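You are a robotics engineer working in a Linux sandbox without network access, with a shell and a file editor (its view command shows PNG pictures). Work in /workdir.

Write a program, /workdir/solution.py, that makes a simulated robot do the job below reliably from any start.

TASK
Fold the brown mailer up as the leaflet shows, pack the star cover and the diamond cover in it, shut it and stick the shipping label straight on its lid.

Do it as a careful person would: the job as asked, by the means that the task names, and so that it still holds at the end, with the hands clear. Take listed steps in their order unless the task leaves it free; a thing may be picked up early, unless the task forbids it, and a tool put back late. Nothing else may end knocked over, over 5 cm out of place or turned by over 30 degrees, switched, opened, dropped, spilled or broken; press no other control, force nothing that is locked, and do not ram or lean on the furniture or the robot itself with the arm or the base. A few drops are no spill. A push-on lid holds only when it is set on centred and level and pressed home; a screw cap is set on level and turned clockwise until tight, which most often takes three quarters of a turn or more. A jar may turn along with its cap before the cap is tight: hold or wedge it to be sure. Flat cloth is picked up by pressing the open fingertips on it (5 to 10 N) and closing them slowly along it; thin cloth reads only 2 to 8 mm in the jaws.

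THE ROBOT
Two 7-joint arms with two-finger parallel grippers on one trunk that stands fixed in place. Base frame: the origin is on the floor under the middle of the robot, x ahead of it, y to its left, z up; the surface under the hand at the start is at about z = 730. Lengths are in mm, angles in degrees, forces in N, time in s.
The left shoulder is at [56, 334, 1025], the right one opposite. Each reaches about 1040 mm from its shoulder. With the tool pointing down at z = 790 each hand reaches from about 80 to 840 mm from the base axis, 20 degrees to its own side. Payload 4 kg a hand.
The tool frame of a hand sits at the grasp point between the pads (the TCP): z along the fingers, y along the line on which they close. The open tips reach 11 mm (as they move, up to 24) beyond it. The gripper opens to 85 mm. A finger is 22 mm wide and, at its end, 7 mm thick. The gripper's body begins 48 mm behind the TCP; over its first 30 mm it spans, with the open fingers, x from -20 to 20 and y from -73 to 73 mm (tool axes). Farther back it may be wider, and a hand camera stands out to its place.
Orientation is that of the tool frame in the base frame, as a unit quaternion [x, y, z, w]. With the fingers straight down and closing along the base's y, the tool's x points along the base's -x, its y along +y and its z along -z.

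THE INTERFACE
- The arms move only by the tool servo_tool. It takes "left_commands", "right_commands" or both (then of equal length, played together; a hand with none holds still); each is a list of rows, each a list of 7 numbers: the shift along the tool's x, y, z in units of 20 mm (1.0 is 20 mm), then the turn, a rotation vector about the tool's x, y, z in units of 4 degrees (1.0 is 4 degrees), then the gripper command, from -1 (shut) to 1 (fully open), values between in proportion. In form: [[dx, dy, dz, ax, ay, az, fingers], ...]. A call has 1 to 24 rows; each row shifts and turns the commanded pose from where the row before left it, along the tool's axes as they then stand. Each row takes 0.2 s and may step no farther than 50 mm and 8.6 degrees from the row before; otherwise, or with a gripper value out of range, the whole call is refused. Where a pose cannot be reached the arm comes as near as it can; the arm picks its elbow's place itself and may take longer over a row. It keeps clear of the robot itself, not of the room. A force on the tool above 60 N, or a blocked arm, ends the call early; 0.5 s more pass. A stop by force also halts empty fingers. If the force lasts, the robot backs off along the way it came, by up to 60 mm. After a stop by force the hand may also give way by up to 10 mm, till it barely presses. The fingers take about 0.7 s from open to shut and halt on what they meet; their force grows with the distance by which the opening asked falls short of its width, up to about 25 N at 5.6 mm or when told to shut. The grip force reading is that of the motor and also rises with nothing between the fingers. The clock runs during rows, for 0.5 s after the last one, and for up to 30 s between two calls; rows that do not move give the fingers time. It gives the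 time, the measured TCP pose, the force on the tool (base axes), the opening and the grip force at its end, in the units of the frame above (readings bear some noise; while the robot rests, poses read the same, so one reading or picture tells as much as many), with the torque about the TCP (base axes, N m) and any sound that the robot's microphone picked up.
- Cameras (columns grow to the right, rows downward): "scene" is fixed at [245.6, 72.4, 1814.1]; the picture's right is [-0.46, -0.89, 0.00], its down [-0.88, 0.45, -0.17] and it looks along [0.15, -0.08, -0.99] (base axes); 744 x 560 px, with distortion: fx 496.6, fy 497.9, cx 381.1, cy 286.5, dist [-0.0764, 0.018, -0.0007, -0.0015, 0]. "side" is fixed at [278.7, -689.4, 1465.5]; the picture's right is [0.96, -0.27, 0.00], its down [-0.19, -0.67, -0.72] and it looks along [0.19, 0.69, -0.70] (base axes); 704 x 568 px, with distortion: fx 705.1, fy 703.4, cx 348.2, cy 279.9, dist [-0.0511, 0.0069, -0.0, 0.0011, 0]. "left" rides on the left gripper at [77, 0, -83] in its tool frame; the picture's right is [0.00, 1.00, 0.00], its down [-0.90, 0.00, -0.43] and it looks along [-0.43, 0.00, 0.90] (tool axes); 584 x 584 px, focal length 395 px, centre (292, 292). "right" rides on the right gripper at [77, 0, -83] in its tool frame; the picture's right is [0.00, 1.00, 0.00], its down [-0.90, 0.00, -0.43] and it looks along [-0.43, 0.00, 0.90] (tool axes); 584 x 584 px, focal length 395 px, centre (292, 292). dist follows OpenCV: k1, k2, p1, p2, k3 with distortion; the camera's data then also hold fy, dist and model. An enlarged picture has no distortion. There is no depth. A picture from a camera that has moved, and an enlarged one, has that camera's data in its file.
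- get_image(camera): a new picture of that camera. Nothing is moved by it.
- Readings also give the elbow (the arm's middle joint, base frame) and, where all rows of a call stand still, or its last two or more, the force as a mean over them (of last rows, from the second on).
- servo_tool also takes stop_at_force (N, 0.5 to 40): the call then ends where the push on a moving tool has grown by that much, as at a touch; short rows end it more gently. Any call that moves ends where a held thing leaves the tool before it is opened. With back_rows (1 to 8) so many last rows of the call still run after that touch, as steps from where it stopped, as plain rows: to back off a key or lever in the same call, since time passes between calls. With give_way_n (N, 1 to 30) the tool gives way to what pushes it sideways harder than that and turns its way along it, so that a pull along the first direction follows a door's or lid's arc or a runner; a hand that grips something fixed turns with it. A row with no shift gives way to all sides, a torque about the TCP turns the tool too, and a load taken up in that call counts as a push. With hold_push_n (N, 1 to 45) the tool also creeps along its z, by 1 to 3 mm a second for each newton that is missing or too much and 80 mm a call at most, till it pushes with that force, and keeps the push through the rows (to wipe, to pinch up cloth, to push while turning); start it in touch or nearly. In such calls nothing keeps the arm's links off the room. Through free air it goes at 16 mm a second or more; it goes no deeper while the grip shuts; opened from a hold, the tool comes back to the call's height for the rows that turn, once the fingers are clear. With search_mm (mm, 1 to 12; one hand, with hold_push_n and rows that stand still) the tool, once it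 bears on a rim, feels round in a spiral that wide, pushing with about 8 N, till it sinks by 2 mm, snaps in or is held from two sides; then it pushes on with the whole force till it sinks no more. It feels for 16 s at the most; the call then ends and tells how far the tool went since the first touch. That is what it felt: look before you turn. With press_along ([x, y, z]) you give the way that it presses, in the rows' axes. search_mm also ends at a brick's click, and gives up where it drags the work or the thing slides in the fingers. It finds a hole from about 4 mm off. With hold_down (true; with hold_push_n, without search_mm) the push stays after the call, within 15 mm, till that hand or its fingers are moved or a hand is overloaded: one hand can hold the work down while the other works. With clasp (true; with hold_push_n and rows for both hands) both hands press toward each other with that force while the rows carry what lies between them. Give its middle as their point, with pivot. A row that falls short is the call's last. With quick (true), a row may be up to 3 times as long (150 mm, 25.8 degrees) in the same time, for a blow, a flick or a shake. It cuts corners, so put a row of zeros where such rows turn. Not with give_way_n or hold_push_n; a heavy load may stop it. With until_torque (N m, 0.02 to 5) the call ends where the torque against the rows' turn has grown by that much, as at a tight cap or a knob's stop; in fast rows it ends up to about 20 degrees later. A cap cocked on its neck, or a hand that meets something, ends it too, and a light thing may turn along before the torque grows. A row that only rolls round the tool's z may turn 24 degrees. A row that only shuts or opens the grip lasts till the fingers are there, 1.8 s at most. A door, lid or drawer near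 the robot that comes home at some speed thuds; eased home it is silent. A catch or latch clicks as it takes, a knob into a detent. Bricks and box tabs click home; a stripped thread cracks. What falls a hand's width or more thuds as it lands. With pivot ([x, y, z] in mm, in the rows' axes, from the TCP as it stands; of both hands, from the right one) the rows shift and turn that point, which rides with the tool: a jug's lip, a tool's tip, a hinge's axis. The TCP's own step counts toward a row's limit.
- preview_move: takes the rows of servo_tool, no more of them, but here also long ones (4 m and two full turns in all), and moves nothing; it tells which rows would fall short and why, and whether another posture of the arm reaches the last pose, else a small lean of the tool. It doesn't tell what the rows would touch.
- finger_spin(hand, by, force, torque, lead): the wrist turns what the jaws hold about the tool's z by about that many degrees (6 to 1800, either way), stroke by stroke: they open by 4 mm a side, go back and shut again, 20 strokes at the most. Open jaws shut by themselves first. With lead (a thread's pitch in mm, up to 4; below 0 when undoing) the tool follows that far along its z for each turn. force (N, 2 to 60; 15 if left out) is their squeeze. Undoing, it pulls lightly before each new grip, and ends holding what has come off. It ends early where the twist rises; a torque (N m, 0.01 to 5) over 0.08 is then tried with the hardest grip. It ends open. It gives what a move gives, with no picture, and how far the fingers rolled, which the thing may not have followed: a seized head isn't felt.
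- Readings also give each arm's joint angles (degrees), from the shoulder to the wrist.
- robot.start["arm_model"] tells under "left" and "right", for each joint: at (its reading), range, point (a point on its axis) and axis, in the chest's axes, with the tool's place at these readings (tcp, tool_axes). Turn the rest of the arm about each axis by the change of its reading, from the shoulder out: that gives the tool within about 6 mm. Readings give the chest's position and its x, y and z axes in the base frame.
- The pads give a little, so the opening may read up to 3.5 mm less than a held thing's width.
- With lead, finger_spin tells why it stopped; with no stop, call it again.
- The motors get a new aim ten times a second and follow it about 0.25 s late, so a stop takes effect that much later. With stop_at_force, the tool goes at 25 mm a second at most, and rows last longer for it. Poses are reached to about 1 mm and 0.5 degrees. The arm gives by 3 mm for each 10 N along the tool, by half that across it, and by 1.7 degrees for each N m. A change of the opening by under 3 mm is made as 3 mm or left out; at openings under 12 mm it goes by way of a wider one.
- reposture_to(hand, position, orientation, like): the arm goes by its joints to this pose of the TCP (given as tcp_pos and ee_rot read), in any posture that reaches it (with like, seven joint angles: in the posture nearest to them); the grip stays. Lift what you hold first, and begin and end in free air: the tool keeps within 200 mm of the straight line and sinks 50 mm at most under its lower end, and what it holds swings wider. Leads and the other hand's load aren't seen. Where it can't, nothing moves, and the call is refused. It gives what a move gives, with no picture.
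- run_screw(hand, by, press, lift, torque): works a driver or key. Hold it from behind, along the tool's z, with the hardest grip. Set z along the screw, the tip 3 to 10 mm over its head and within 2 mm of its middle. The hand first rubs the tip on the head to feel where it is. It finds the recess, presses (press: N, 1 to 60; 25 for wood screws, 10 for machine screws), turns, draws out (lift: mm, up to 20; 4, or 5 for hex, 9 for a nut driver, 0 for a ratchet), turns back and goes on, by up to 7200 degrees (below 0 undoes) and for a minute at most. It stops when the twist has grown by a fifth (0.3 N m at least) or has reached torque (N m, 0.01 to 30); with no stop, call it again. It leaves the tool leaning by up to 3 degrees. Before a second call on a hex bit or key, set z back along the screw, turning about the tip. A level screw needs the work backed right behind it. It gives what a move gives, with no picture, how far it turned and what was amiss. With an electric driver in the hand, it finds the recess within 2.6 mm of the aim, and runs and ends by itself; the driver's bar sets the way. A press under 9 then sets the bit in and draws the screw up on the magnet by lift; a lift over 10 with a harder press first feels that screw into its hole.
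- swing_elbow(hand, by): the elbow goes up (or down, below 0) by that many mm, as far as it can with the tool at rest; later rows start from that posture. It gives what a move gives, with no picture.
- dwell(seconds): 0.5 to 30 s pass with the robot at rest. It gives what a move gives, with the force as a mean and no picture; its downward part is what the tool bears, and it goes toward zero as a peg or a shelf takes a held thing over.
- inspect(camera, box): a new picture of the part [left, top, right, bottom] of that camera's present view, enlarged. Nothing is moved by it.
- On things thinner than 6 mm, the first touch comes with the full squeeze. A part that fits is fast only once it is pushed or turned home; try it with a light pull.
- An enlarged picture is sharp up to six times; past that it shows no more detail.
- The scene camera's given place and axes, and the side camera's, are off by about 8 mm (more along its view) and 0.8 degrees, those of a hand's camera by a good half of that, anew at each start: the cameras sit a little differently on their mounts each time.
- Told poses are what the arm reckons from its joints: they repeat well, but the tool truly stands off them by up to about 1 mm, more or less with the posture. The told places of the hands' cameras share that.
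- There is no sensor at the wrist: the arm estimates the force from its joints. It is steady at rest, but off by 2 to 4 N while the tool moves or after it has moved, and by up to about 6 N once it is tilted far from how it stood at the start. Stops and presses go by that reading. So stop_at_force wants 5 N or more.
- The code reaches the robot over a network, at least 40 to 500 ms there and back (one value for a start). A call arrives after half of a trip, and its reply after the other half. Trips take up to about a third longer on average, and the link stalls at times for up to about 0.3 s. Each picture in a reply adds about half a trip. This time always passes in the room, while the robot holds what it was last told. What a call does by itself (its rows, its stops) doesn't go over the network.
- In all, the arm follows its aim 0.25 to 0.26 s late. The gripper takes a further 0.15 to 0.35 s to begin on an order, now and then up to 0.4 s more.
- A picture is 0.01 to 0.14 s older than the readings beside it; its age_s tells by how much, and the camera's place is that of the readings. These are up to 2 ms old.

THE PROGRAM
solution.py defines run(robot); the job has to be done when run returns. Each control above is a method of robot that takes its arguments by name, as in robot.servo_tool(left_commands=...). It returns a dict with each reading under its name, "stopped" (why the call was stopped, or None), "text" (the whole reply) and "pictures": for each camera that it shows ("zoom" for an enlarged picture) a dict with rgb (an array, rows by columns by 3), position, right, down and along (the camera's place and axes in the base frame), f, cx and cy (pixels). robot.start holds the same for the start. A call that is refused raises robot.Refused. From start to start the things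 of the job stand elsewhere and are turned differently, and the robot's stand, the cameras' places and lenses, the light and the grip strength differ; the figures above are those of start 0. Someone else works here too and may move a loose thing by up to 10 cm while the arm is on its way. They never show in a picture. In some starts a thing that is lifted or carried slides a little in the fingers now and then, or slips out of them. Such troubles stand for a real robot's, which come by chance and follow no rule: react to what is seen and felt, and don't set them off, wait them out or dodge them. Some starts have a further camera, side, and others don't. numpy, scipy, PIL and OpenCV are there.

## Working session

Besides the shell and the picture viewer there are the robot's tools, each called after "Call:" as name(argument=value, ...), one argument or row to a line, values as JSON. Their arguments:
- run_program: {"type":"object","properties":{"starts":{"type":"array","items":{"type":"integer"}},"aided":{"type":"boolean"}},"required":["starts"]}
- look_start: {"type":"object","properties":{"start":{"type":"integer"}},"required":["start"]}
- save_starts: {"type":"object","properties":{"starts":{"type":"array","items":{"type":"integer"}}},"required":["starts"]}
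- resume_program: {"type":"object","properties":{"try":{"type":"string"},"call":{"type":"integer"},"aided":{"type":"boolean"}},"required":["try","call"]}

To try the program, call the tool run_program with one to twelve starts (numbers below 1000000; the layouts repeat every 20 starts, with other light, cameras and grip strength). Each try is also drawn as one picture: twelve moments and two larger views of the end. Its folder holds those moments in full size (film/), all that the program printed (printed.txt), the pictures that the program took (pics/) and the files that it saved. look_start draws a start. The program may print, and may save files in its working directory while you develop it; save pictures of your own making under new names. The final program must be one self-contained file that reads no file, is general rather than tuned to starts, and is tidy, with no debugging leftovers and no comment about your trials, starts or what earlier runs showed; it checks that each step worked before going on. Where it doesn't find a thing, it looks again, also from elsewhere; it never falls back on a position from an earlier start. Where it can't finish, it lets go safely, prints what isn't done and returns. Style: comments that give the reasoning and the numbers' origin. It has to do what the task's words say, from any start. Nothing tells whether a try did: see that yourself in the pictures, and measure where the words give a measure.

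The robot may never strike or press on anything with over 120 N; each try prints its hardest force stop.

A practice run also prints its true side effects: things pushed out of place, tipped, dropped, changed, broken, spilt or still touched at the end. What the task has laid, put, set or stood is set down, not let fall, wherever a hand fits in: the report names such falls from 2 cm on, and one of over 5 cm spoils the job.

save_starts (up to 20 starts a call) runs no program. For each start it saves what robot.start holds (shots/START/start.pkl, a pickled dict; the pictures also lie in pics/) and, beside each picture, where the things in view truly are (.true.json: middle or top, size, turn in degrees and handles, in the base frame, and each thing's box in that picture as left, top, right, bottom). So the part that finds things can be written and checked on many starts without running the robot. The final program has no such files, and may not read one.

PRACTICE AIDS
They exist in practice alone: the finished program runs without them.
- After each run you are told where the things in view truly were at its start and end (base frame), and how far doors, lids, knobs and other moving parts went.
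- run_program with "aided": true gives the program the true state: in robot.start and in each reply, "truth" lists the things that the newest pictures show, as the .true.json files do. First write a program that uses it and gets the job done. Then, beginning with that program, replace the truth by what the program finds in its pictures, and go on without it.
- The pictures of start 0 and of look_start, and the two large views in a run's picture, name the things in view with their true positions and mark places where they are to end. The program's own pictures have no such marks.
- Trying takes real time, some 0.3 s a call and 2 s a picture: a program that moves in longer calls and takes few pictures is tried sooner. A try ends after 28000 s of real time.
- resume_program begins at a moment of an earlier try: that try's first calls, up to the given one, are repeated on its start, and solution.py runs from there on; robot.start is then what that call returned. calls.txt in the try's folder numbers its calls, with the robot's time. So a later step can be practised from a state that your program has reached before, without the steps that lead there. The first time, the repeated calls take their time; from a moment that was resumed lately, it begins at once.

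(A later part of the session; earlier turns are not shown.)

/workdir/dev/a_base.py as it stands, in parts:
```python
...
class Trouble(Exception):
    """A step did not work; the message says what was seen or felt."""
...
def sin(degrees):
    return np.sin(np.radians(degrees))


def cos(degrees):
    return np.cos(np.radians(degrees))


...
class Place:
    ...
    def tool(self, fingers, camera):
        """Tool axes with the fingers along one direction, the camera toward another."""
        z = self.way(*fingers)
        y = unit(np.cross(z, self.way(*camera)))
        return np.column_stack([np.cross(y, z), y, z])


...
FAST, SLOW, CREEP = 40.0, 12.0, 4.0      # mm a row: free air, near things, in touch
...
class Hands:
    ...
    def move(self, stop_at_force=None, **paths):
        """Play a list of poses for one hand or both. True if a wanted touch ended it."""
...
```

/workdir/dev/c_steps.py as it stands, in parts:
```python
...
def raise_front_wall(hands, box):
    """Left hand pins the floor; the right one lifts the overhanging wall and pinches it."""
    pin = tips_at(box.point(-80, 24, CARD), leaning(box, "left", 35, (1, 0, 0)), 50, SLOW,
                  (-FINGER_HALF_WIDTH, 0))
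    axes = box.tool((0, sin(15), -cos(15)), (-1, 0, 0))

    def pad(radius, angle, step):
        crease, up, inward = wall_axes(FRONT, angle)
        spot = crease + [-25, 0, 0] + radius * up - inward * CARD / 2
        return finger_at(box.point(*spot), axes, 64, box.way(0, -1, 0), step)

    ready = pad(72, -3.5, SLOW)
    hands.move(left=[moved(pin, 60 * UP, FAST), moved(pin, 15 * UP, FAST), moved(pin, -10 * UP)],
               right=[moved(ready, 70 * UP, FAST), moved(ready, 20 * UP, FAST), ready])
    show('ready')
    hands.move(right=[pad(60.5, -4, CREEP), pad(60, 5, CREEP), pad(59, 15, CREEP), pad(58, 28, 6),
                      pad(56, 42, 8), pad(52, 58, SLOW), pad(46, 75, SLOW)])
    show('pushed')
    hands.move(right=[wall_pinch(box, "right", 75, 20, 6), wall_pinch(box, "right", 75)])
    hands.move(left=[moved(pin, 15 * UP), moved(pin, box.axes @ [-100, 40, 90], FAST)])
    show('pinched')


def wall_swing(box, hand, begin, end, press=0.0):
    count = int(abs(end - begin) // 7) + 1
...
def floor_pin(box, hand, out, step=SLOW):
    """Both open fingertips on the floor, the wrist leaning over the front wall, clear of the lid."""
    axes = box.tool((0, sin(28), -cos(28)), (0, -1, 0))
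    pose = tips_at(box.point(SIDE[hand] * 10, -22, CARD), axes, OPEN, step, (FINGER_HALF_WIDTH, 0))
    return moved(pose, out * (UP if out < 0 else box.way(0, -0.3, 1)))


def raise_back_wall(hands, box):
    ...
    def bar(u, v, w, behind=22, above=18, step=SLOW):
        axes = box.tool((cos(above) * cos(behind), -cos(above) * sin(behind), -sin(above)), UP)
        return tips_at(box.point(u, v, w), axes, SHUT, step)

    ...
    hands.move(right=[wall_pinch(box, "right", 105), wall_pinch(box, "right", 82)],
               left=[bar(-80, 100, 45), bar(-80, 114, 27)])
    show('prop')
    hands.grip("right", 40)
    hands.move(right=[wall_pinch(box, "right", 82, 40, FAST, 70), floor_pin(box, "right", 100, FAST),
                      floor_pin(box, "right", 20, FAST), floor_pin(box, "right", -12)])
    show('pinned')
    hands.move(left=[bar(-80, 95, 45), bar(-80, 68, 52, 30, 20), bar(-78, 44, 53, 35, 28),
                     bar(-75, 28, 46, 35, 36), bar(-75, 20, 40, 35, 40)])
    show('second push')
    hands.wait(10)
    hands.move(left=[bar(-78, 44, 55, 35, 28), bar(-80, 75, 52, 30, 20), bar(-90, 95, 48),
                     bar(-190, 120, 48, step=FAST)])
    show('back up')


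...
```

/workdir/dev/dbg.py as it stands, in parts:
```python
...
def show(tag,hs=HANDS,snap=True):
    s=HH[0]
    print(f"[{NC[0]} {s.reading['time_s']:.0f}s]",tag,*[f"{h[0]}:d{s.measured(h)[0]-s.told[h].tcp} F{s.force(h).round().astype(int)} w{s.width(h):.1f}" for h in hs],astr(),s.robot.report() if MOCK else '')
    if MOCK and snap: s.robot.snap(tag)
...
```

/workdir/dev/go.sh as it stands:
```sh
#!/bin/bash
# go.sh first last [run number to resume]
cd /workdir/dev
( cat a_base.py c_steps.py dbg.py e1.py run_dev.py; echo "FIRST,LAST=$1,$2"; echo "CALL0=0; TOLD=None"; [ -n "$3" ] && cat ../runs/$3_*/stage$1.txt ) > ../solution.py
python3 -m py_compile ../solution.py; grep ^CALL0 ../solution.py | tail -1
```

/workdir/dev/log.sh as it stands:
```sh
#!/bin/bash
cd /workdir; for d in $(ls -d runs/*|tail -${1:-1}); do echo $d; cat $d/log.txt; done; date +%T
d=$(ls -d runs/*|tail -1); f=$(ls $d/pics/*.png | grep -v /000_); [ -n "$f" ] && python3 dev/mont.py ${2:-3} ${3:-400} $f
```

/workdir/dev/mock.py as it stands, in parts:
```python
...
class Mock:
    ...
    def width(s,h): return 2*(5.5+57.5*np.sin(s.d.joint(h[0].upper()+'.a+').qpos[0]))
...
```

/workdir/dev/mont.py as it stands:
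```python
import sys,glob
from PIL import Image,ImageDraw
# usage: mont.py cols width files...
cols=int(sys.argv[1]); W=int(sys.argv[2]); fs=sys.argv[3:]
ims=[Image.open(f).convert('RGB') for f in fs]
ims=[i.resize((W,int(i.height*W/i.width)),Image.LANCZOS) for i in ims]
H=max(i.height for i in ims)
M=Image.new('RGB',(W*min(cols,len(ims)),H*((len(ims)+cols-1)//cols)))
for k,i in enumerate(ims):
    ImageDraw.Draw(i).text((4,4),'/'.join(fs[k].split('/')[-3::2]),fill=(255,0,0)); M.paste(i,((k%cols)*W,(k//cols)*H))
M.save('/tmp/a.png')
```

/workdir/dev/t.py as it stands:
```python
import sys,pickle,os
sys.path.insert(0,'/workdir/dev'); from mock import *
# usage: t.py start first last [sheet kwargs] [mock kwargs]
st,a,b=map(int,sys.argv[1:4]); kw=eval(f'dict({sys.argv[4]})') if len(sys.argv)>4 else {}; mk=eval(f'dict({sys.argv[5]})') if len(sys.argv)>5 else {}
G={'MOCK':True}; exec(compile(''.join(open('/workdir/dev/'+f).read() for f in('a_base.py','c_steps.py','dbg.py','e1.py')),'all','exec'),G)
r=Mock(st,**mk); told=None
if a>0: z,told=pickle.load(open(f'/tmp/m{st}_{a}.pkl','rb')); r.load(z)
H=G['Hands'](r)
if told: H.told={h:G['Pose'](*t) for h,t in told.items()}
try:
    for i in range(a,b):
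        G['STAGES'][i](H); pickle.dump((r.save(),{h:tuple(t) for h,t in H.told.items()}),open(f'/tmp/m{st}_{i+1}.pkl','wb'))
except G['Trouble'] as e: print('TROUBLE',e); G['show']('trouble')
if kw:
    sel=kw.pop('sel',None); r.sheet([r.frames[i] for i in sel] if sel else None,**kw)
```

View /tmp/a.png

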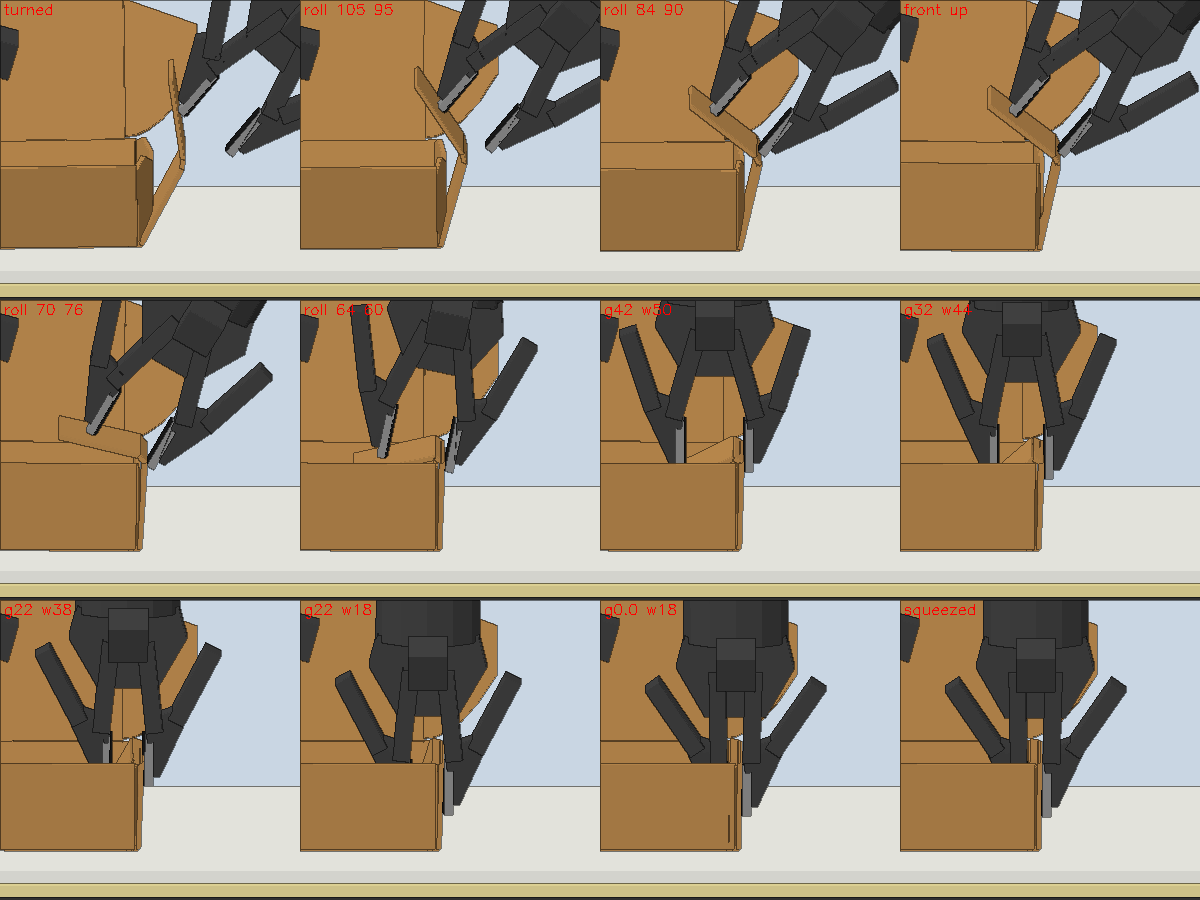

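Call:
run_program(
  starts=[3],
  aided=true,
)

```text
start 3: the program ran to its end; ended at 141 s after 50 calls; force stops 0; side effects: none; picture: runs/018_start3/film.png
truly, at the start (base frame, mm): brown mailer middle [447.0, -30.0, 740.0], turned -90.0 degrees; star cover middle [477.0, 260.0, 748.0], turned -90.0 degrees; brown mailer inside top [451.0, -30.0, 742.0], turned -90.0 degrees; diamond cover middle [477.0, 350.0, 748.0], turned -90.0 degrees; shipping label middle [471.0, -365.0, 814.0], turned -90.0 degrees; brown mailer right back ear middle [535.0, -155.0, 740.0], turned to 0.0 degrees (shut 90.0, open 0.0); brown mailer left inner wall middle [447.0, 174.0, 740.0], turned to 0.0 degrees (shut 90.0, open 0.0); brown mailer left wall top middle [447.0, 140.0, 740.0], turned to 0.0 degrees (shut 90.0, open 0.0); brown mailer right outer wall middle [447.0, -165.0, 740.0], turned to -0.0 degrees (shut 90.0, open 0.0); brown mailer left back ear middle [535.0, 95.0, 740.0], turned to 0.0 degrees (shut 90.0, open 0.0); brown mailer right lid wing middle [624.0, -145.0, 740.0], turned to 0.0 degrees (shut 90.0, open 0.0); brown mailer left outer wall middle [447.0, 105.0, 740.0], turned to -0.0 degrees (shut 90.0, open 0.0); brown mailer right wall top middle [447.0, -200.0, 740.0], turned to 0.0 degrees (shut 90.0, open 0.0); brown mailer back wall middle [536.0, -30.0, 740.0], turned to -0.0 degrees (shut 90.0, open 0.0); white work board middle [532.0, -30.0, 734.0], turned -90.0 degrees; brown mailer right inner wall middle [447.0, -234.0, 740.0], turned to 0.0 degrees (shut 90.0, open 0.0)
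truly, at the end (base frame, mm): brown mailer middle [418.0, -30.0, 740.0], turned -90.0 degrees; star cover middle [477.0, 260.0, 748.0], turned -90.0 degrees; brown mailer inside top [422.0, -30.0, 742.0], turned -90.0 degrees; diamond cover middle [477.0, 350.0, 748.0], turned -90.0 degrees; shipping label middle [472.0, -365.0, 814.0], turned -90.0 degrees; brown mailer right outer wall middle [418.0, -165.0, 740.0], turned to 0.0 degrees (shut 90.0, open 0.0); brown mailer left front ear middle [330.0, 96.0, 741.0], turned to 0.0 degrees (shut 90.0, open 0.0); brown mailer right wall top middle [418.0, -200.0, 741.0], turned to 0.0 degrees (shut 90.0, open 0.0); brown mailer front wall middle [329.0, -30.0, 741.0], turned to 0.0 degrees (shut 90.0, open 0.0); brown mailer right back ear middle [505.0, -155.0, 741.0], turned to 0.0 degrees (shut 90.0, open 0.0); brown mailer right front ear middle [330.0, -155.0, 741.0], turned to 0.0 degrees (shut 90.0, open 0.0); brown mailer left outer wall middle [418.0, 105.0, 740.0], turned to 0.0 degrees (shut 90.0, open 0.0); brown mailer right inner wall middle [418.0, -234.0, 741.0], turned to -0.0 degrees (shut 90.0, open 0.0); brown mailer left wall top middle [418.0, 140.0, 740.0], turned to 0.1 degrees (shut 90.0, open 0.0); brown mailer back wall middle [507.0, -30.0, 740.0], turned to -0.0 degrees (shut 90.0, open 0.0); brown mailer left inner wall middle [418.0, 174.0, 741.0], turned to -0.0 degrees (shut 90.0, open 0.0)
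truly, parts that move: brown mailer right back ear turns from 90 (shut) to 0 (open) degrees: 0 at the start, 0 to 0 on the way, 0 at the end; brown mailer left inner wall turns from 90 (shut) to 0 (open) degrees: 0 at the start, 0 to 0 on the way, -0 at the end; brown mailer left wall top turns from 90 (shut) to 0 (open) degrees: 0 at the start, 0 to 0.1 on the way, 0.1 at the end; brown mailer right outer wall turns from 90 (shut) to 0 (open) degrees: -0 at the start, -0 to -0 on the way, 0 at the end; brown mailer left back ear turns from 90 (shut) to 0 (open) degrees: 0 at the start, 0 to 0 on the way, 0 at the end; brown mailer right lid wing turns from 90 (shut) to 0 (open) degrees: 0 at the start, 0 to 0 on the way, 0 at the end; brown mailer left outer wall turns from 90 (shut) to 0 (open) degrees: -0 at the start, -0 to -0 on the way, 0 at the end; brown mailer right wall top turns from 90 (shut) to 0 (open) degrees: 0 at the start, 0 to 0 on the way, 0 at the end
```

```bash
/workdir/dev/log.sh | cut -c1-230
```

```text
runs/018_start3
[1 4s] slid M[420, -30, 740] -90.0 t0  
  goal [412.  -30.  738.7] -90.0
[2 7s] slid M[416, -30, 740] -90.0 t0  
  goal [412.  -30.  738.7] -90.0
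[3 10s] ready l:d[-0.6 -0.5  9. ] F[-6  2 21] w51.7 r:d[-0.4 -0.3 -0.2] F[0 2 2] w64.3 M[416, -30, 740] -90.0 t0  
[4 14s] pushed l:d[ 0.1 -0.8  9.2] F[-6  2 21] w51.7 r:d[-0.2 -0.3 -0.1] F[0 0 0] w64.3 M[416, -30, 740] -90.0 t0  
  stopped: stopped in row 4 (left hand): the held thing left the tool; the commanded pose is now the measured one
[7 20s] pinched l:d[ 0.1  0.8 -0.1] F[-3 -2  0] w50.0 r:d[ 0.3 -0.2 -0.4] F[2 0 0] w0.0 M[417, -30, 740] -90.0 t0  
[8 24s] 137 l:d[-0.1  0.4 -0.3] F[-3 -2  0] w50.0 r:d[ 1.  -0.9 -1. ] F[0 1 0] w0.0 M[417, -30, 740] -90.0 t0  
--- stage 1 ends at call 8
[11 37s] lifted l:d[-0.   0.  -0.6] F[-2 -1 -1] w0.0 r:d[-0.  -0.5 -0.1] F[ 2 -1  0] w0.0 M[417, -30, 740] -90.0 t0  
[12 39s] under l:d[ 0.3 -0.1  0. ] F[-2 -1 -2] w0.0 r:d[-0.2 -0.1 -0.6] F[ 2 -2  0] w0.0 M[417, -30, 740] -90.0 t0  
[13 42s] first push l:d[ 0.5  0.4 -0.2] F[-3  1 -2] w0.0 r:d[ 0.7 -0.5 -0.9] F[ 0  0 -1] w0.0 M[417, -30, 740] -90.0 t0  
[14 44s] prop l:d[ 0.2  0.  -0.9] F[-2 -1 -1] w0.0 r:d[ 0.4 -1.1 -0.5] F[1 1 0] w0.0 M[417, -30, 740] -90.0 t0  
[16 51s] pinned l:d[-0.1  0.4 -0.3] F[-2  0 -1] w0.0 r:d[-1.  -1.  11.3] F[-5 -2 34] w86.0 M[417, -30, 740] -90.0 t0  
[17 54s] second push l:d[-0.2  0.4 -1. ] F[-1  0  1] w0.0 r:d[-0.9 -1.  11.3] F[-5 -2 33] w86.0 M[417, -30, 740] -90.0 t0  
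[19 68s] back up l:d[ 0.5 -0.4 -0.2] F[-2 -2  0] w0.0 r:d[-0.6 -0.8 11.3] F[-5 -2 34] w86.0 M[417, -30, 740] -90.0 t0  
--- stage 2 ends at call 19
[22 79s] ear l:d[-0.2  1.  -1.2] F[-4  0 -1] w0.0 M[417, -30, 740] -90.0 t0  
[24 86s] ear l:d[ 0.2  1.5 -1.2] F[-4  0  0] w0.0 M[417, -30, 740] -90.0 t0  
[26 94s] swapped l:d[-0.9  0.7  9.2] F[-8  4 23] w85.7 r:d[-0.7 -0.2  0.9] F[-2  4  1] w0.0 M[417, -30, 740] -90.0 t0  
[28 101s] ear r:d[-1.4 -1.3  0.3] F[-2  4 -1] w0.0 M[418, -30, 740] -90.0 t0  
[30 109s] ear r:d[-0.1 -0.1  0.2] F[-3  3  0] w0.0 M[418, -30, 740] -90.0 t0  
--- stage 3 ends at call 30
[31 111s] free M[418, -30, 740] -90.0 t0  
[33 117s] taken l:d[ 0.9  0.7 -1.4] F[-2 -2 -1] w0.0 r:d[-0.2 -0.4  0.4] F[-1  2 -1] w0.0 M[418, -30, 740] -90.0 t0  
[35 120s] under l:d[ 0.4  1.2 -1.1] F[-2  0 -1] w0.0 r:d[-0.1 -0.8 -0.8] F[-1  3  0] w0.0 M[418, -30, 740] -90.0 t0  
[36 122s] ramp l:d[ 0.9  0.4 -0.9] F[-2 -1 -1] w0.0 r:d[-0.1 -0.6 -0.5] F[-2  2  0] w0.0 M[418, -30, 740] -90.0 t0  
[37 126s] turned l:d[ 0.6  0.6 -1.2] F[-3  0 -2] w0.0 r:d[ 0.1 -0.9  0.1] F[-1  2  2] w38.1 M[418, -30, 740] -90.0 t0  
[38 127s] roll 105 95 l:d[ 0.7  0.6 -1.2] F[-3  0 -2] w0.0 r:d[ 0.  -0.8 -0.4] F[-2  2  1] w38.1 M[418, -30, 740] -90.0 t0  
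[39 128s] roll 84 90 l:d[ 0.6  0.5 -1.2] F[-3  0 -2] w0.0 r:d[ 0.4 -0.6 -0.5] F[-2  1  0] w38.1 M[418, -30, 740] -90.0 t0  
[40 129s] front up l:d[ 0.3  0.2 -0.9] F[-2  0  0] w0.0 r:d[ 0.3 -0.7 -0.5] F[-2  1  1] w38.1 M[418, -30, 740] -90.0 t0  
--- stage 4 ends at call 40
[41 131s] roll 70 76 r:d[ 0.6 -0.3 -1. ] F[-1  1  0] w42.2 M[418, -30, 740] -90.0 t0  
[42 132s] roll 64 60 r:d[ 0.9 -1.  -1.1] F[1 1 1] w42.2 M[418, -30, 740] -90.0 t0  
[43 133s] g42 w50 r:d[ 1.2 -0.7 -1.2] F[1 0 0] w42.2 M[418, -30, 740] -90.0 t0  
[44 135s] g32 w44 r:d[ 0.3 -0.7 -1.2] F[2 1 0] w32.0 M[418, -30, 740] -90.0 t0  
[45 136s] g22 w38 r:d[ 0.6 -1.  -1.1] F[2 1 1] w22.1 M[418, -30, 740] -90.0 t0  
[46 138s] g22 w18 r:d[ 0.2 -0.5 -0.9] F[2 2 2] w22.1 M[418, -30, 740] -90.0 t0  
[47 139s] g0.0 w18 r:d[ 0.1 -0.3 -0.8] F[2 2 1] w0.0 M[418, -30, 740] -90.0 t0  
[48 140s] squeezed l:d[ 0.6  0.4 -0.8] F[-3 -2  0] w0.0 r:d[ 0.2 -0.2 -0.7] F[2 2 1] w0.0 M[418, -30, 740] -90.0 t0  
--- stage 5 ends at call 50
15:28:19
```

```bash
cd /workdir/dev; python3 - <<'E'
s=open('c_steps.py').read()
s=s.replace('''    ready = pad(72, -3.5, SLOW)''','''    ready = pad(72, -4.2, SLOW)''')
s=s.replace('''[pad(60.5, -4, CREEP), pad(60, 5, CREEP), pad(59, 15, CREEP), pad(58, 28, 6),
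                      pad(56, 42, 8), pad(52, 58, SLOW), pad(46, 75, SLOW)]''','''[pad(61, -5, CREEP), pad(57.5, -2, 2), pad(57, 5, CREEP), pad(56, 15, CREEP), pad(55, 28, 6),
                      pad(54, 42, 8), pad(51, 58, SLOW), pad(46, 75, SLOW)]''')
s=s.replace('''    show('pinched')
''','''    show('pinched')
    if hands.width("right") < 1.5:
        raise Trouble("the front wall is not in the fingers")
''')
open('c_steps.py','w').write(s)
E
./go.sh 0 5
```

```text
CALL0=0; TOLD=None
```

Call:
run_program(
  starts=[3],
  aided=true,
)

```text
start 3: the program ran to its end; ended at 138 s after 46 calls; force stops 1, the hardest at 66 N; side effects: po box front is still touched; po box right side is still touched; po box right inner is still touched; picture: runs/019_start3/film.png
truly, at the start (base frame, mm): brown mailer middle [447.0, -30.0, 740.0], turned -90.0 degrees; star cover middle [477.0, 260.0, 748.0], turned -90.0 degrees; brown mailer inside top [451.0, -30.0, 742.0], turned -90.0 degrees; diamond cover middle [477.0, 350.0, 748.0], turned -90.0 degrees; shipping label middle [471.0, -365.0, 814.0], turned -90.0 degrees; brown mailer right back ear middle [535.0, -155.0, 740.0], turned to 0.0 degrees (shut 90.0, open 0.0); brown mailer left inner wall middle [447.0, 174.0, 740.0], turned to 0.0 degrees (shut 90.0, open 0.0); brown mailer left wall top middle [447.0, 140.0, 740.0], turned to 0.0 degrees (shut 90.0, open 0.0); brown mailer right outer wall middle [447.0, -165.0, 740.0], turned to -0.0 degrees (shut 90.0, open 0.0); brown mailer left back ear middle [535.0, 95.0, 740.0], turned to 0.0 degrees (shut 90.0, open 0.0); brown mailer right lid wing middle [624.0, -145.0, 740.0], turned to 0.0 degrees (shut 90.0, open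 0.0); brown mailer left outer wall middle [447.0, 105.0, 740.0], turned to -0.0 degrees (shut 90.0, open 0.0); brown mailer right wall top middle [447.0, -200.0, 740.0], turned to 0.0 degrees (shut 90.0, open 0.0); brown mailer back wall middle [536.0, -30.0, 740.0], turned to -0.0 degrees (shut 90.0, open 0.0); white work board middle [532.0, -30.0, 734.0], turned -90.0 degrees; brown mailer right inner wall middle [447.0, -234.0, 740.0], turned to 0.0 degrees (shut 90.0, open 0.0)
truly, at the end (base frame, mm): brown mailer middle [485.0, -16.0, 740.0], turned -90.0 degrees; star cover middle [477.0, 260.0, 748.0], turned -90.0 degrees; brown mailer inside top [489.0, -16.0, 742.0], turned -90.0 degrees; diamond cover middle [477.0, 350.0, 748.0], turned -90.0 degrees; shipping label middle [472.0, -365.0, 814.0], turned -90.0 degrees; brown mailer right wall top middle [486.0, -117.0, 807.0], turned to 25.4 degrees (shut 90.0, open 0.0); brown mailer right inner wall middle [486.0, -92.0, 790.0], turned to 104.0 degrees (shut 90.0, open 0.0); brown mailer right outer wall middle [486.0, -119.0, 772.0], turned to 90.4 degrees (shut 90.0, open 0.0); brown mailer left front ear middle [448.0, 96.0, 771.0], turned to 60.9 degrees (shut 90.0, open 0.0); brown mailer right front ear middle [453.0, -116.0, 772.0], turned to 90.0 degrees (shut 90.0, open 0.0); brown mailer right back ear middle [535.0, -114.0, 779.0], turned to 91.9 degrees (shut 90.0, open 0.0); brown mailer front wall middle [427.0, -16.0, 772.0], turned to 88.0 degrees (shut 90.0, open 0.0); brown mailer left outer wall middle [484.0, 119.0, 743.0], turned to 4.8 degrees (shut 90.0, open 0.0); brown mailer right lid wing middle [599.0, -130.0, 846.0], turned to 0.1 degrees (shut 90.0, open 0.0); brown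 mailer left back ear middle [536.0, 97.0, 777.0], turned to 60.1 degrees (shut 90.0, open 0.0); white work board middle [532.0, -30.0, 734.0], turned -90.0 degrees
truly, parts that move: brown mailer right back ear turns from 90 (shut) to 0 (open) degrees: 0 at the start, 0 to 113.9 on the way, 91.9 at the end; brown mailer left inner wall turns from 90 (shut) to 0 (open) degrees: 0 at the start, 0 to 0.2 on the way, 0.2 at the end; brown mailer left wall top turns from 90 (shut) to 0 (open) degrees: 0 at the start, 0 to 1.3 on the way, 1.2 at the end; brown mailer right outer wall turns from 90 (shut) to 0 (open) degrees: -0 at the start, -0 to 95.2 on the way, 90.4 at the end; brown mailer left back ear turns from 90 (shut) to 0 (open) degrees: 0 at the start, 0 to 113.4 on the way, 60.1 at the end; brown mailer right lid wing turns from 90 (shut) to 0 (open) degrees: 0 at the start, 0 to 0.1 on the way, 0.1 at the end; brown mailer left outer wall turns from 90 (shut) to 0 (open) degrees: -0 at the start, -0 to 17.4 on the way, 4.8 at the end; brown mailer right wall top turns from 90 (shut) to 0 (open) degrees: 0 at the start, 0 to 60.3 on the way, 25.4 at the end
```

```bash
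/workdir/dev/log.sh | cut -c1-230
```

```text
runs/019_start3
[1 4s] slid M[420, -30, 740] -90.0 t0  
  goal [412.  -30.  738.7] -90.0
[2 7s] slid M[416, -30, 740] -90.0 t0  
  goal [412.  -30.  738.7] -90.0
[3 10s] ready l:d[-0.5 -0.1  9.1] F[-6  2 21] w51.7 r:d[-0.3 -0.2 -0.6] F[0 2 2] w64.3 M[416, -30, 740] -90.0 t0  
[4 15s] pushed l:d[ 0.4 -0.7  9.1] F[-5  1 21] w51.7 r:d[-2.5  0.  -0.6] F[-3  0  1] w65.3 M[417, -31, 740] -90.0 t0 fw=71 
  stopped: stopped in row 4 (left hand): the held thing left the tool; the commanded pose is now the measured one
[7 20s] pinched l:d[0.  0.4 0.3] F[-1 -1 -1] w50.0 r:d[0.5 0.8 0. ] F[1 1 1] w2.7 M[417, -30, 741] -90.0 t0 fw=74 
[8 24s] 137 l:d[0.1 0.1 0.2] F[-4 -2  0] w50.0 r:d[3.2 0.7 3.8] F[0 0 8] w2.7 M[485, -16, 740] -90.0 t0 fw=136 lfe=-1 rfe=-1 
--- stage 1 ends at call 8
[11 37s] lifted l:d[-0.1  0.3 -0.1] F[-2  1  0] w0.0 r:d[-0.2  0.4 -0.6] F[1 2 0] w2.7 M[484, -5, 806] -90.0 t15 fw=57 lfe=-1 rfe=-1 
[12 38s] under l:d[0.2 0.3 0. ] F[-4  0  1] w0.0 r:d[ 0.2  0.7 -0.9] F[1 2 0] w2.7 M[485, -6, 810] -90.0 t12 fw=61 lfe=-1 llw=2 rfe=-1 
[13 41s] first push l:d[ 2.8  2.6 -2.1] F[ 3  2 -5] w0.0 r:d[-1.3  0.7  4.1] F[-4 -2  7] w3.1 M[484, -16, 756] -90.0 t15 bw=49 fw=142 lbe=14 lfe=-9 llw=-1 l=-2 rfe=-9 
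[14 44s] prop l:d[ 0.2  0.3 -0.5] F[-2 -1 -2] w0.0 r:d[ 0.5  0.4 -0.1] F[1 2 2] w2.7 M[485, -16, 749] -90.0 t9 bw=22 fw=90 lbe=16 lfe=-1 llw=-1 low=1 l=-1 rfe=-1 
[16 50s] pinned l:d[-0.6  0.8 -2. ] F[-2  0 -5] w0.0 r:d[ 0.4 -0.2 11.4] F[-5 -4 29] w85.7 M[485, -19, 740] -91.0 t0 bw=38 fw=82 lbe=8 lfe=-1 llw=3 
[17 53s] second push l:d[7.5 1.1 6.1] F[9 2 7] w0.0 r:d[-0.3  0.4 11.3] F[-5 -4 27] w86.0 M[484, -19, 740] -90.0 t0 bw=128 fw=82 lfe=-1 llw=1 lwt=1 l=-15 
[19 67s] back up l:d[0.3 0.2 0. ] F[-2 -1 -1] w0.0 r:d[-0.3  0.7 11.3] F[-4 -4 28] w86.0 M[484, -18, 740] -90.0 t0 bw=72 fw=82 lbe=5 lfe=-1 llw=1 lwt=1 l=-15 
--- stage 2 ends at call 19
[22 76s] ear l:d[ 0.1  0.1 -0.2] F[0 0 0] w0.0 M[484, -18, 740] -90.0 t0 bw=72 fw=82 lbe=60 lfe=-1 llw=1 lwt=1 
[24 84s] ear l:d[ 0.3 -0.  -1.3] F[-4 -1  0] w0.0 M[484, -18, 740] -90.0 t0 bw=72 fw=80 lbe=60 lfe=61 llw=1 lwt=1 
[26 90s] swapped l:d[-1.2 -0.6  9.4] F[-9  4 23] w85.7 r:d[0.3 0.3 1.6] F[-1  3  0] w0.0 M[484, -18, 740] -90.0 t0 bw=72 fw=80 lbe=60 lfe=61 llw=1 lwt=1 riw=1 rwt=1 
[28 99s] ear r:d[1.  1.8 0.6] F[-1  2  0] w0.0 M[485, -18, 740] -90.0 t0 bw=72 fw=80 lbe=60 lfe=61 llw=1 lwt=1 rbe=61 riw=1 rwt=1 
[30 106s] ear r:d[1.  0.8 0.1] F[-2  3  0] w0.0 M[485, -19, 740] -90.0 t0 bw=72 fw=78 lbe=60 lfe=61 llw=1 lwt=1 rbe=61 rfe=61 riw=1 rwt=1 
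--- stage 3 ends at call 30
[31 109s] free M[485, -19, 740] -90.0 t0 bw=72 fw=78 lbe=60 lfe=61 llw=1 lwt=1 rbe=61 rfe=61 riw=1 rwt=1 
[33 115s] taken l:d[ 1.   0.5 -0.3] F[-2  1  0] w2.7 r:d[0.9 0.9 0.4] F[-1  2  0] w0.0 M[486, -19, 741] -90.0 t0 bw=71 fw=78 lbe=60 lfe=61 llw=1 lwt=1 rbe=61 rfe=61 riw=1 rwt=1 
[35 119s] under l:d[-0.4  0.5 -0.5] F[-4 -3  2] w3.1 r:d[ 1.3  0.4 -0.3] F[-2  1  0] w0.0 M[485, -12, 774] -90.0 t18 bw=70 fw=83 lbe=60 lfe=61 llw=1 low=17 lwt=1 rbe=61 rfe=61 riw=1 rwt=1 
[36 121s] ramp l:d[0.1 1.6 1.6] F[-2  1  4] w2.7 r:d[1.  0.3 0.1] F[ 0  3 -1] w0.0 M[485, -17, 741] -90.0 t1 bw=70 fw=74 lbe=60 lfe=61 llw=1 low=5 lwt=1 rbe=64 rfe=71 riw=6 row=45 rwt=8 
[37 124s] turned l:d[0.1 1.2 1.8] F[-2  2  6] w2.7 r:d[ 1.2  0.3 -0.2] F[0 1 0] w37.7 M[485, -17, 741] -90.0 t0 bw=70 fw=74 lbe=60 lfe=61 llw=1 low=5 lwt=1 rbe=79 rfe=83 riw=5 row=71 rwt=6 
[38 126s] roll 105 95 l:d[0.2 1.1 1.7] F[-2  1  5] w2.7 r:d[ 1.1  0.5 -0.2] F[-1  1  1] w37.7 M[485, -17, 740] -90.0 t0 bw=70 fw=74 lbe=60 lfe=61 llw=1 low=5 lwt=1 rbe=88 rfe=89 riw=5 row=88 rwt=6 
[39 127s] roll 84 90 l:d[0.2 1.2 1.7] F[-2  0  5] w2.7 r:d[ 1.  -0.1  0.4] F[-1 -1  3] w38.1 M[485, -17, 740] -90.0 t0 bw=70 fw=74 lbe=60 lfe=61 llw=1 low=5 lwt=1 rbe=101 rfe=108 riw=12 row=95 rwt=15 
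[40 128s] front up l:d[-0.9  1.1  1.9] F[-4  2  6] w2.7 r:d[ 1.1 -0.  -0.1] F[-1  0  2] w38.1 M[484, -17, 741] -90.0 t0 bw=70 fw=88 lbe=60 lfe=61 llw=1 low=5 lwt=1 rbe=92 rfe=90 riw=12 row=90 rwt=26 
--- stage 4 ends at call 40
[41 129s] roll 70 76 r:d[ 1.3 -0.1  0.5] F[-1 -2  3] w42.5 M[485, -17, 740] -90.0 t0 bw=70 fw=88 lbe=60 lfe=61 llw=1 low=5 lwt=1 rbe=99 rfe=90 riw=13 row=90 rwt=60 
[42 130s] roll 64 60 r:d[1.4 0.9 1.9] F[0 0 6] w43.9 M[485, -17, 740] -90.0 t0 bw=70 fw=88 lbe=60 lfe=61 llw=1 low=5 lwt=1 rbe=97 rfe=90 riw=52 row=90 rwt=50 
[43 132s] g42 w50 r:d[1.2 0.6 3.1] F[ 0 -1  8] w44.5 M[485, -17, 740] -90.0 t0 bw=62 fw=88 lbe=60 lfe=61 llw=1 low=5 lwt=1 rbe=94 rfe=90 riw=79 row=90 rwt=38 
[44 134s] g32 w44 r:d[1.4 1.2 7.6] F[-1  0 15] w34.7 M[485, -17, 740] -90.0 t0 bw=62 fw=88 lbe=60 lfe=61 llw=1 low=5 lwt=1 rbe=92 rfe=90 riw=99 row=90 rwt=30 
[45 136s] g22 w38 r:d[ 1.5  2.5 14.9] F[-4 -2 29] w25.5 M[485, -17, 740] -90.0 t0 bw=62 fw=88 lbe=60 lfe=61 llw=1 low=5 lwt=1 rbe=91 rfe=90 riw=104 row=90 rwt=27 
  stopped: stopped in row 5 (right hand): the force on the tool passed its limit at 66 N (the readings are from after the stop); the commanded pose is now the me
0,50),110); H.call('get_image',camera='right')
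    ~~~~~~~~~^^^^^^^^^^^^^
  File "solution.py", line 415, in roll_side
    hands.move(**{hand: [hands.told[hand]._replace(grip=grip), straddle(box, hand, grip, w, 6)]})
    ~~~~~~~~~~^^^^^^^^^^^^^^^^^^^^^^^^^^^^^^^^^^^^^^^^^^^^^^^^^^^^^^^^^^^^^^^^^^^^^^^^^^^^^^^^^^^
  File "solution.py", line 199, in move
    raise Trouble(stopped or "a hand could not reach its pose")
<run_path>.Trouble: stopped in row 5 (right hand): the force on the tool passed its limit at 66 N (the readings are from after the stop); the commanded pose is now the measured one

[46 138s] error l:d[-0.4  1.9  1.2] F[-3  2  2] w2.7 r:d[0. 0. 0.] F[ 0 -4 10] w24.5 M[485, -16, 740] -90.0 t0 bw=62 fw=88 lbe=60 lfe=61 llw=1 low=5 lwt=1 rbe=92 rfe=90 riw=104 row=90 rwt=25 
15:37:11
```

```bash
cd /workdir/dev; python3 - <<'E'
s=open('c_steps.py').read()
s=s.replace('''bar(-75, 28, 46, 35, 36), bar(-75, 20, 40, 35, 40)])''','''bar(-72, 26, 46, 40, 38), bar(-70, 12, 34, 45, 46), bar(-70, 6, 22, 45, 50)])''')
s=s.replace('''hands.move(left=[bar(-78, 44, 55, 35, 28),''','''hands.move(left=[bar(-72, 22, 44, 42, 40), bar(-78, 44, 55, 35, 28),''')
s=s.replace('box.tool((0, sin(28), -cos(28)), (0, -1, 0))','box.tool((0, sin(30), -cos(30)), (0, -1, 0))')
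open('c_steps.py','w').write(s)
E
python3 t.py 3 0 2 "az=-70,el=20,half=170,at=(0,0,80),size=400,sel=[7,9,10]" 2>&1 | tail -9| cut -c1-220; ./go.sh 1 5 019
```

```text
      touch Lcou+/lbe:2 Lcou-/llw:1 Lfin+/bw:2 Lfol+/bw:7 Lfol+/lbe:4 Llin-/llw:3 Rlin-/fw:39 Rvis/lid:2 Rwri/tf:1
[12 38s] prop l:d[-0.  0.  0.] F[0 0 0] w0.0 r:d[ 0.  -0.  -0.1] F[0 0 0] w2.5 M[477, -18, 755] -90.1 t8 bw=44 fw=74 lbe=7 low=-1 l=-1 row=-1 
      touch Lfol+/bw:12 Lfol+/lbe:3 Lfol+/llw:2 Llin+/llw:1 Rvis/llw:1 Rvis/lid:1 Rwri/tf:1
[14 43s] pinned l:d[-0.  0.  0.] F[0 0 0] w0.0 r:d[-2.7 -0.  11.6] F[ 1  0 37] w85.4 M[476, -17, 740] -90.9 t0 bw=43 fw=80 lbe=7 l=-2 
      touch Rpad+/fw:1 Rpad-/fw:1
[15 47s] second push l:d[ 6.3  3.  10.6] F[20  1 33] w0.0 r:d[-3.8 -0.1 11.6] F[-5 -1 36] w85.4 M[474, -17, 740] -90.3 t0 bw=149 fw=80 lbe=-23 l=-50 rbe=-23 
      touch Lfin+/bw:38 Lfin+/lid:2 Lfol+/bw:6 Lfol+/llw:1 Lfol+/lid:1 Llin+/llw:0 Rblo/lid:4
[17 60s] back up l:d[-0.1 -0.1  0. ] F[0 0 0] w0.0 r:d[-3.2 -0.  11.6] F[-2  0 36] w85.4 M[474, -17, 740] -89.9 t0 bw=88 fw=80 
      touch Lfin+/bw:38 Lfin+/lid:4 Lfol+/bw:2 Rblo/lid:4
CALL0=8
```

View /tmp/a.png

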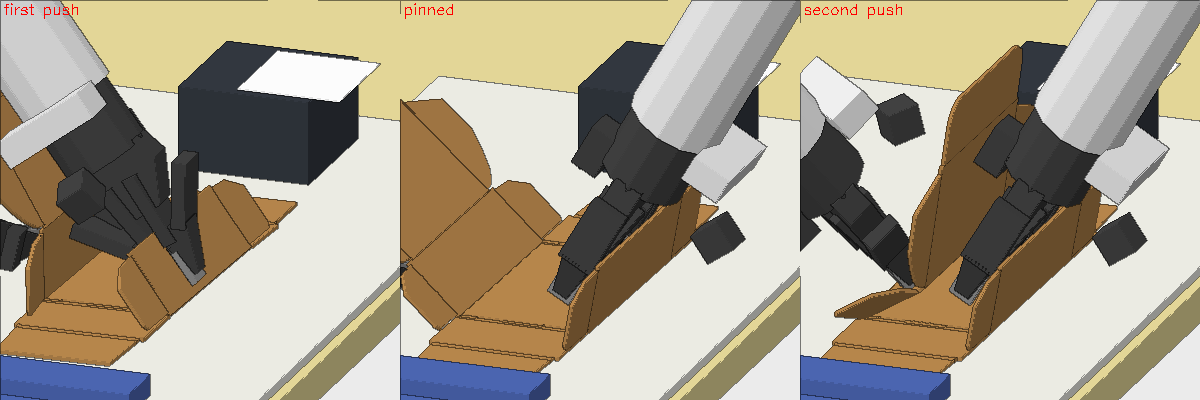

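Call:
resume_program(
  try="019_start3",
  call=8,
  aided=true,
)

```text
start 3: the program ran to its end; ended at 138 s after 38 calls; force stops 1, the hardest at 65 N; side effects: po box front is still touched; po box right side is still touched; po box right inner is still touched; picture: runs/020_start3/film.png
truly, at the start (base frame, mm): brown mailer middle [447.0, -30.0, 740.0], turned -90.0 degrees; star cover middle [477.0, 260.0, 748.0], turned -90.0 degrees; brown mailer inside top [451.0, -30.0, 742.0], turned -90.0 degrees; diamond cover middle [477.0, 350.0, 748.0], turned -90.0 degrees; shipping label middle [471.0, -365.0, 814.0], turned -90.0 degrees; brown mailer right back ear middle [535.0, -155.0, 740.0], turned to 0.0 degrees (shut 90.0, open 0.0); brown mailer left inner wall middle [447.0, 174.0, 740.0], turned to 0.0 degrees (shut 90.0, open 0.0); brown mailer left wall top middle [447.0, 140.0, 740.0], turned to 0.0 degrees (shut 90.0, open 0.0); brown mailer right outer wall middle [447.0, -165.0, 740.0], turned to -0.0 degrees (shut 90.0, open 0.0); brown mailer left back ear middle [535.0, 95.0, 740.0], turned to 0.0 degrees (shut 90.0, open 0.0); brown mailer right lid wing middle [624.0, -145.0, 740.0], turned to 0.0 degrees (shut 90.0, open 0.0); brown mailer left outer wall middle [447.0, 105.0, 740.0], turned to -0.0 degrees (shut 90.0, open 0.0); brown mailer right wall top middle [447.0, -200.0, 740.0], turned to 0.0 degrees (shut 90.0, open 0.0); brown mailer back wall middle [536.0, -30.0, 740.0], turned to -0.0 degrees (shut 90.0, open 0.0); white work board middle [532.0, -30.0, 734.0], turned -90.0 degrees; brown mailer right inner wall middle [447.0, -234.0, 740.0], turned to 0.0 degrees (shut 90.0, open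 0.0)
truly, at the end (base frame, mm): brown mailer middle [487.0, -16.0, 740.0], turned -90.0 degrees; star cover middle [477.0, 260.0, 748.0], turned -90.0 degrees; brown mailer inside top [491.0, -16.0, 742.0], turned -90.0 degrees; diamond cover middle [477.0, 350.0, 748.0], turned -90.0 degrees; shipping label middle [472.0, -365.0, 814.0], turned -90.0 degrees; brown mailer right wall top middle [487.0, -117.0, 807.0], turned to 27.7 degrees (shut 90.0, open 0.0); brown mailer right inner wall middle [487.0, -92.0, 789.0], turned to 103.5 degrees (shut 90.0, open 0.0); brown mailer right outer wall middle [487.0, -119.0, 772.0], turned to 90.4 degrees (shut 90.0, open 0.0); brown mailer left front ear middle [450.0, 97.0, 771.0], turned to 59.9 degrees (shut 90.0, open 0.0); brown mailer right front ear middle [454.0, -116.0, 772.0], turned to 90.0 degrees (shut 90.0, open 0.0); brown mailer right back ear middle [531.0, -114.0, 778.0], turned to 92.2 degrees (shut 90.0, open 0.0); brown mailer front wall middle [428.0, -16.0, 772.0], turned to 87.9 degrees (shut 90.0, open 0.0); brown mailer left outer wall middle [486.0, 119.0, 743.0], turned to 4.6 degrees (shut 90.0, open 0.0); brown mailer left back ear middle [533.0, 96.0, 777.0], turned to 62.4 degrees (shut 90.0, open 0.0); brown mailer right lid wing middle [604.0, -130.0, 842.0], turned to 0.1 degrees (shut 90.0, open 0.0); white work board middle [532.0, -30.0, 734.0], turned -90.0 degrees
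truly, parts that move: brown mailer right back ear turns from 90 (shut) to 0 (open) degrees: 0 at the start, -13.8 to 118.2 on the way, 92.2 at the end; brown mailer left inner wall turns from 90 (shut) to 0 (open) degrees: 0 at the start, 0 to 0 on the way, 0 at the end; brown mailer left wall top turns from 90 (shut) to 0 (open) degrees: 0 at the start, 0 to 1.8 on the way, 1.2 at the end; brown mailer right outer wall turns from 90 (shut) to 0 (open) degrees: -0 at the start, -0 to 95.1 on the way, 90.4 at the end; brown mailer left back ear turns from 90 (shut) to 0 (open) degrees: 0 at the start, -29.6 to 116.5 on the way, 62.4 at the end; brown mailer right lid wing turns from 90 (shut) to 0 (open) degrees: 0 at the start, 0 to 0.1 on the way, 0.1 at the end; brown mailer left outer wall turns from 90 (shut) to 0 (open) degrees: -0 at the start, -0 to 17 on the way, 4.6 at the end; brown mailer right wall top turns from 90 (shut) to 0 (open) degrees: 0 at the start, 0 to 58 on the way, 27.7 at the end
```

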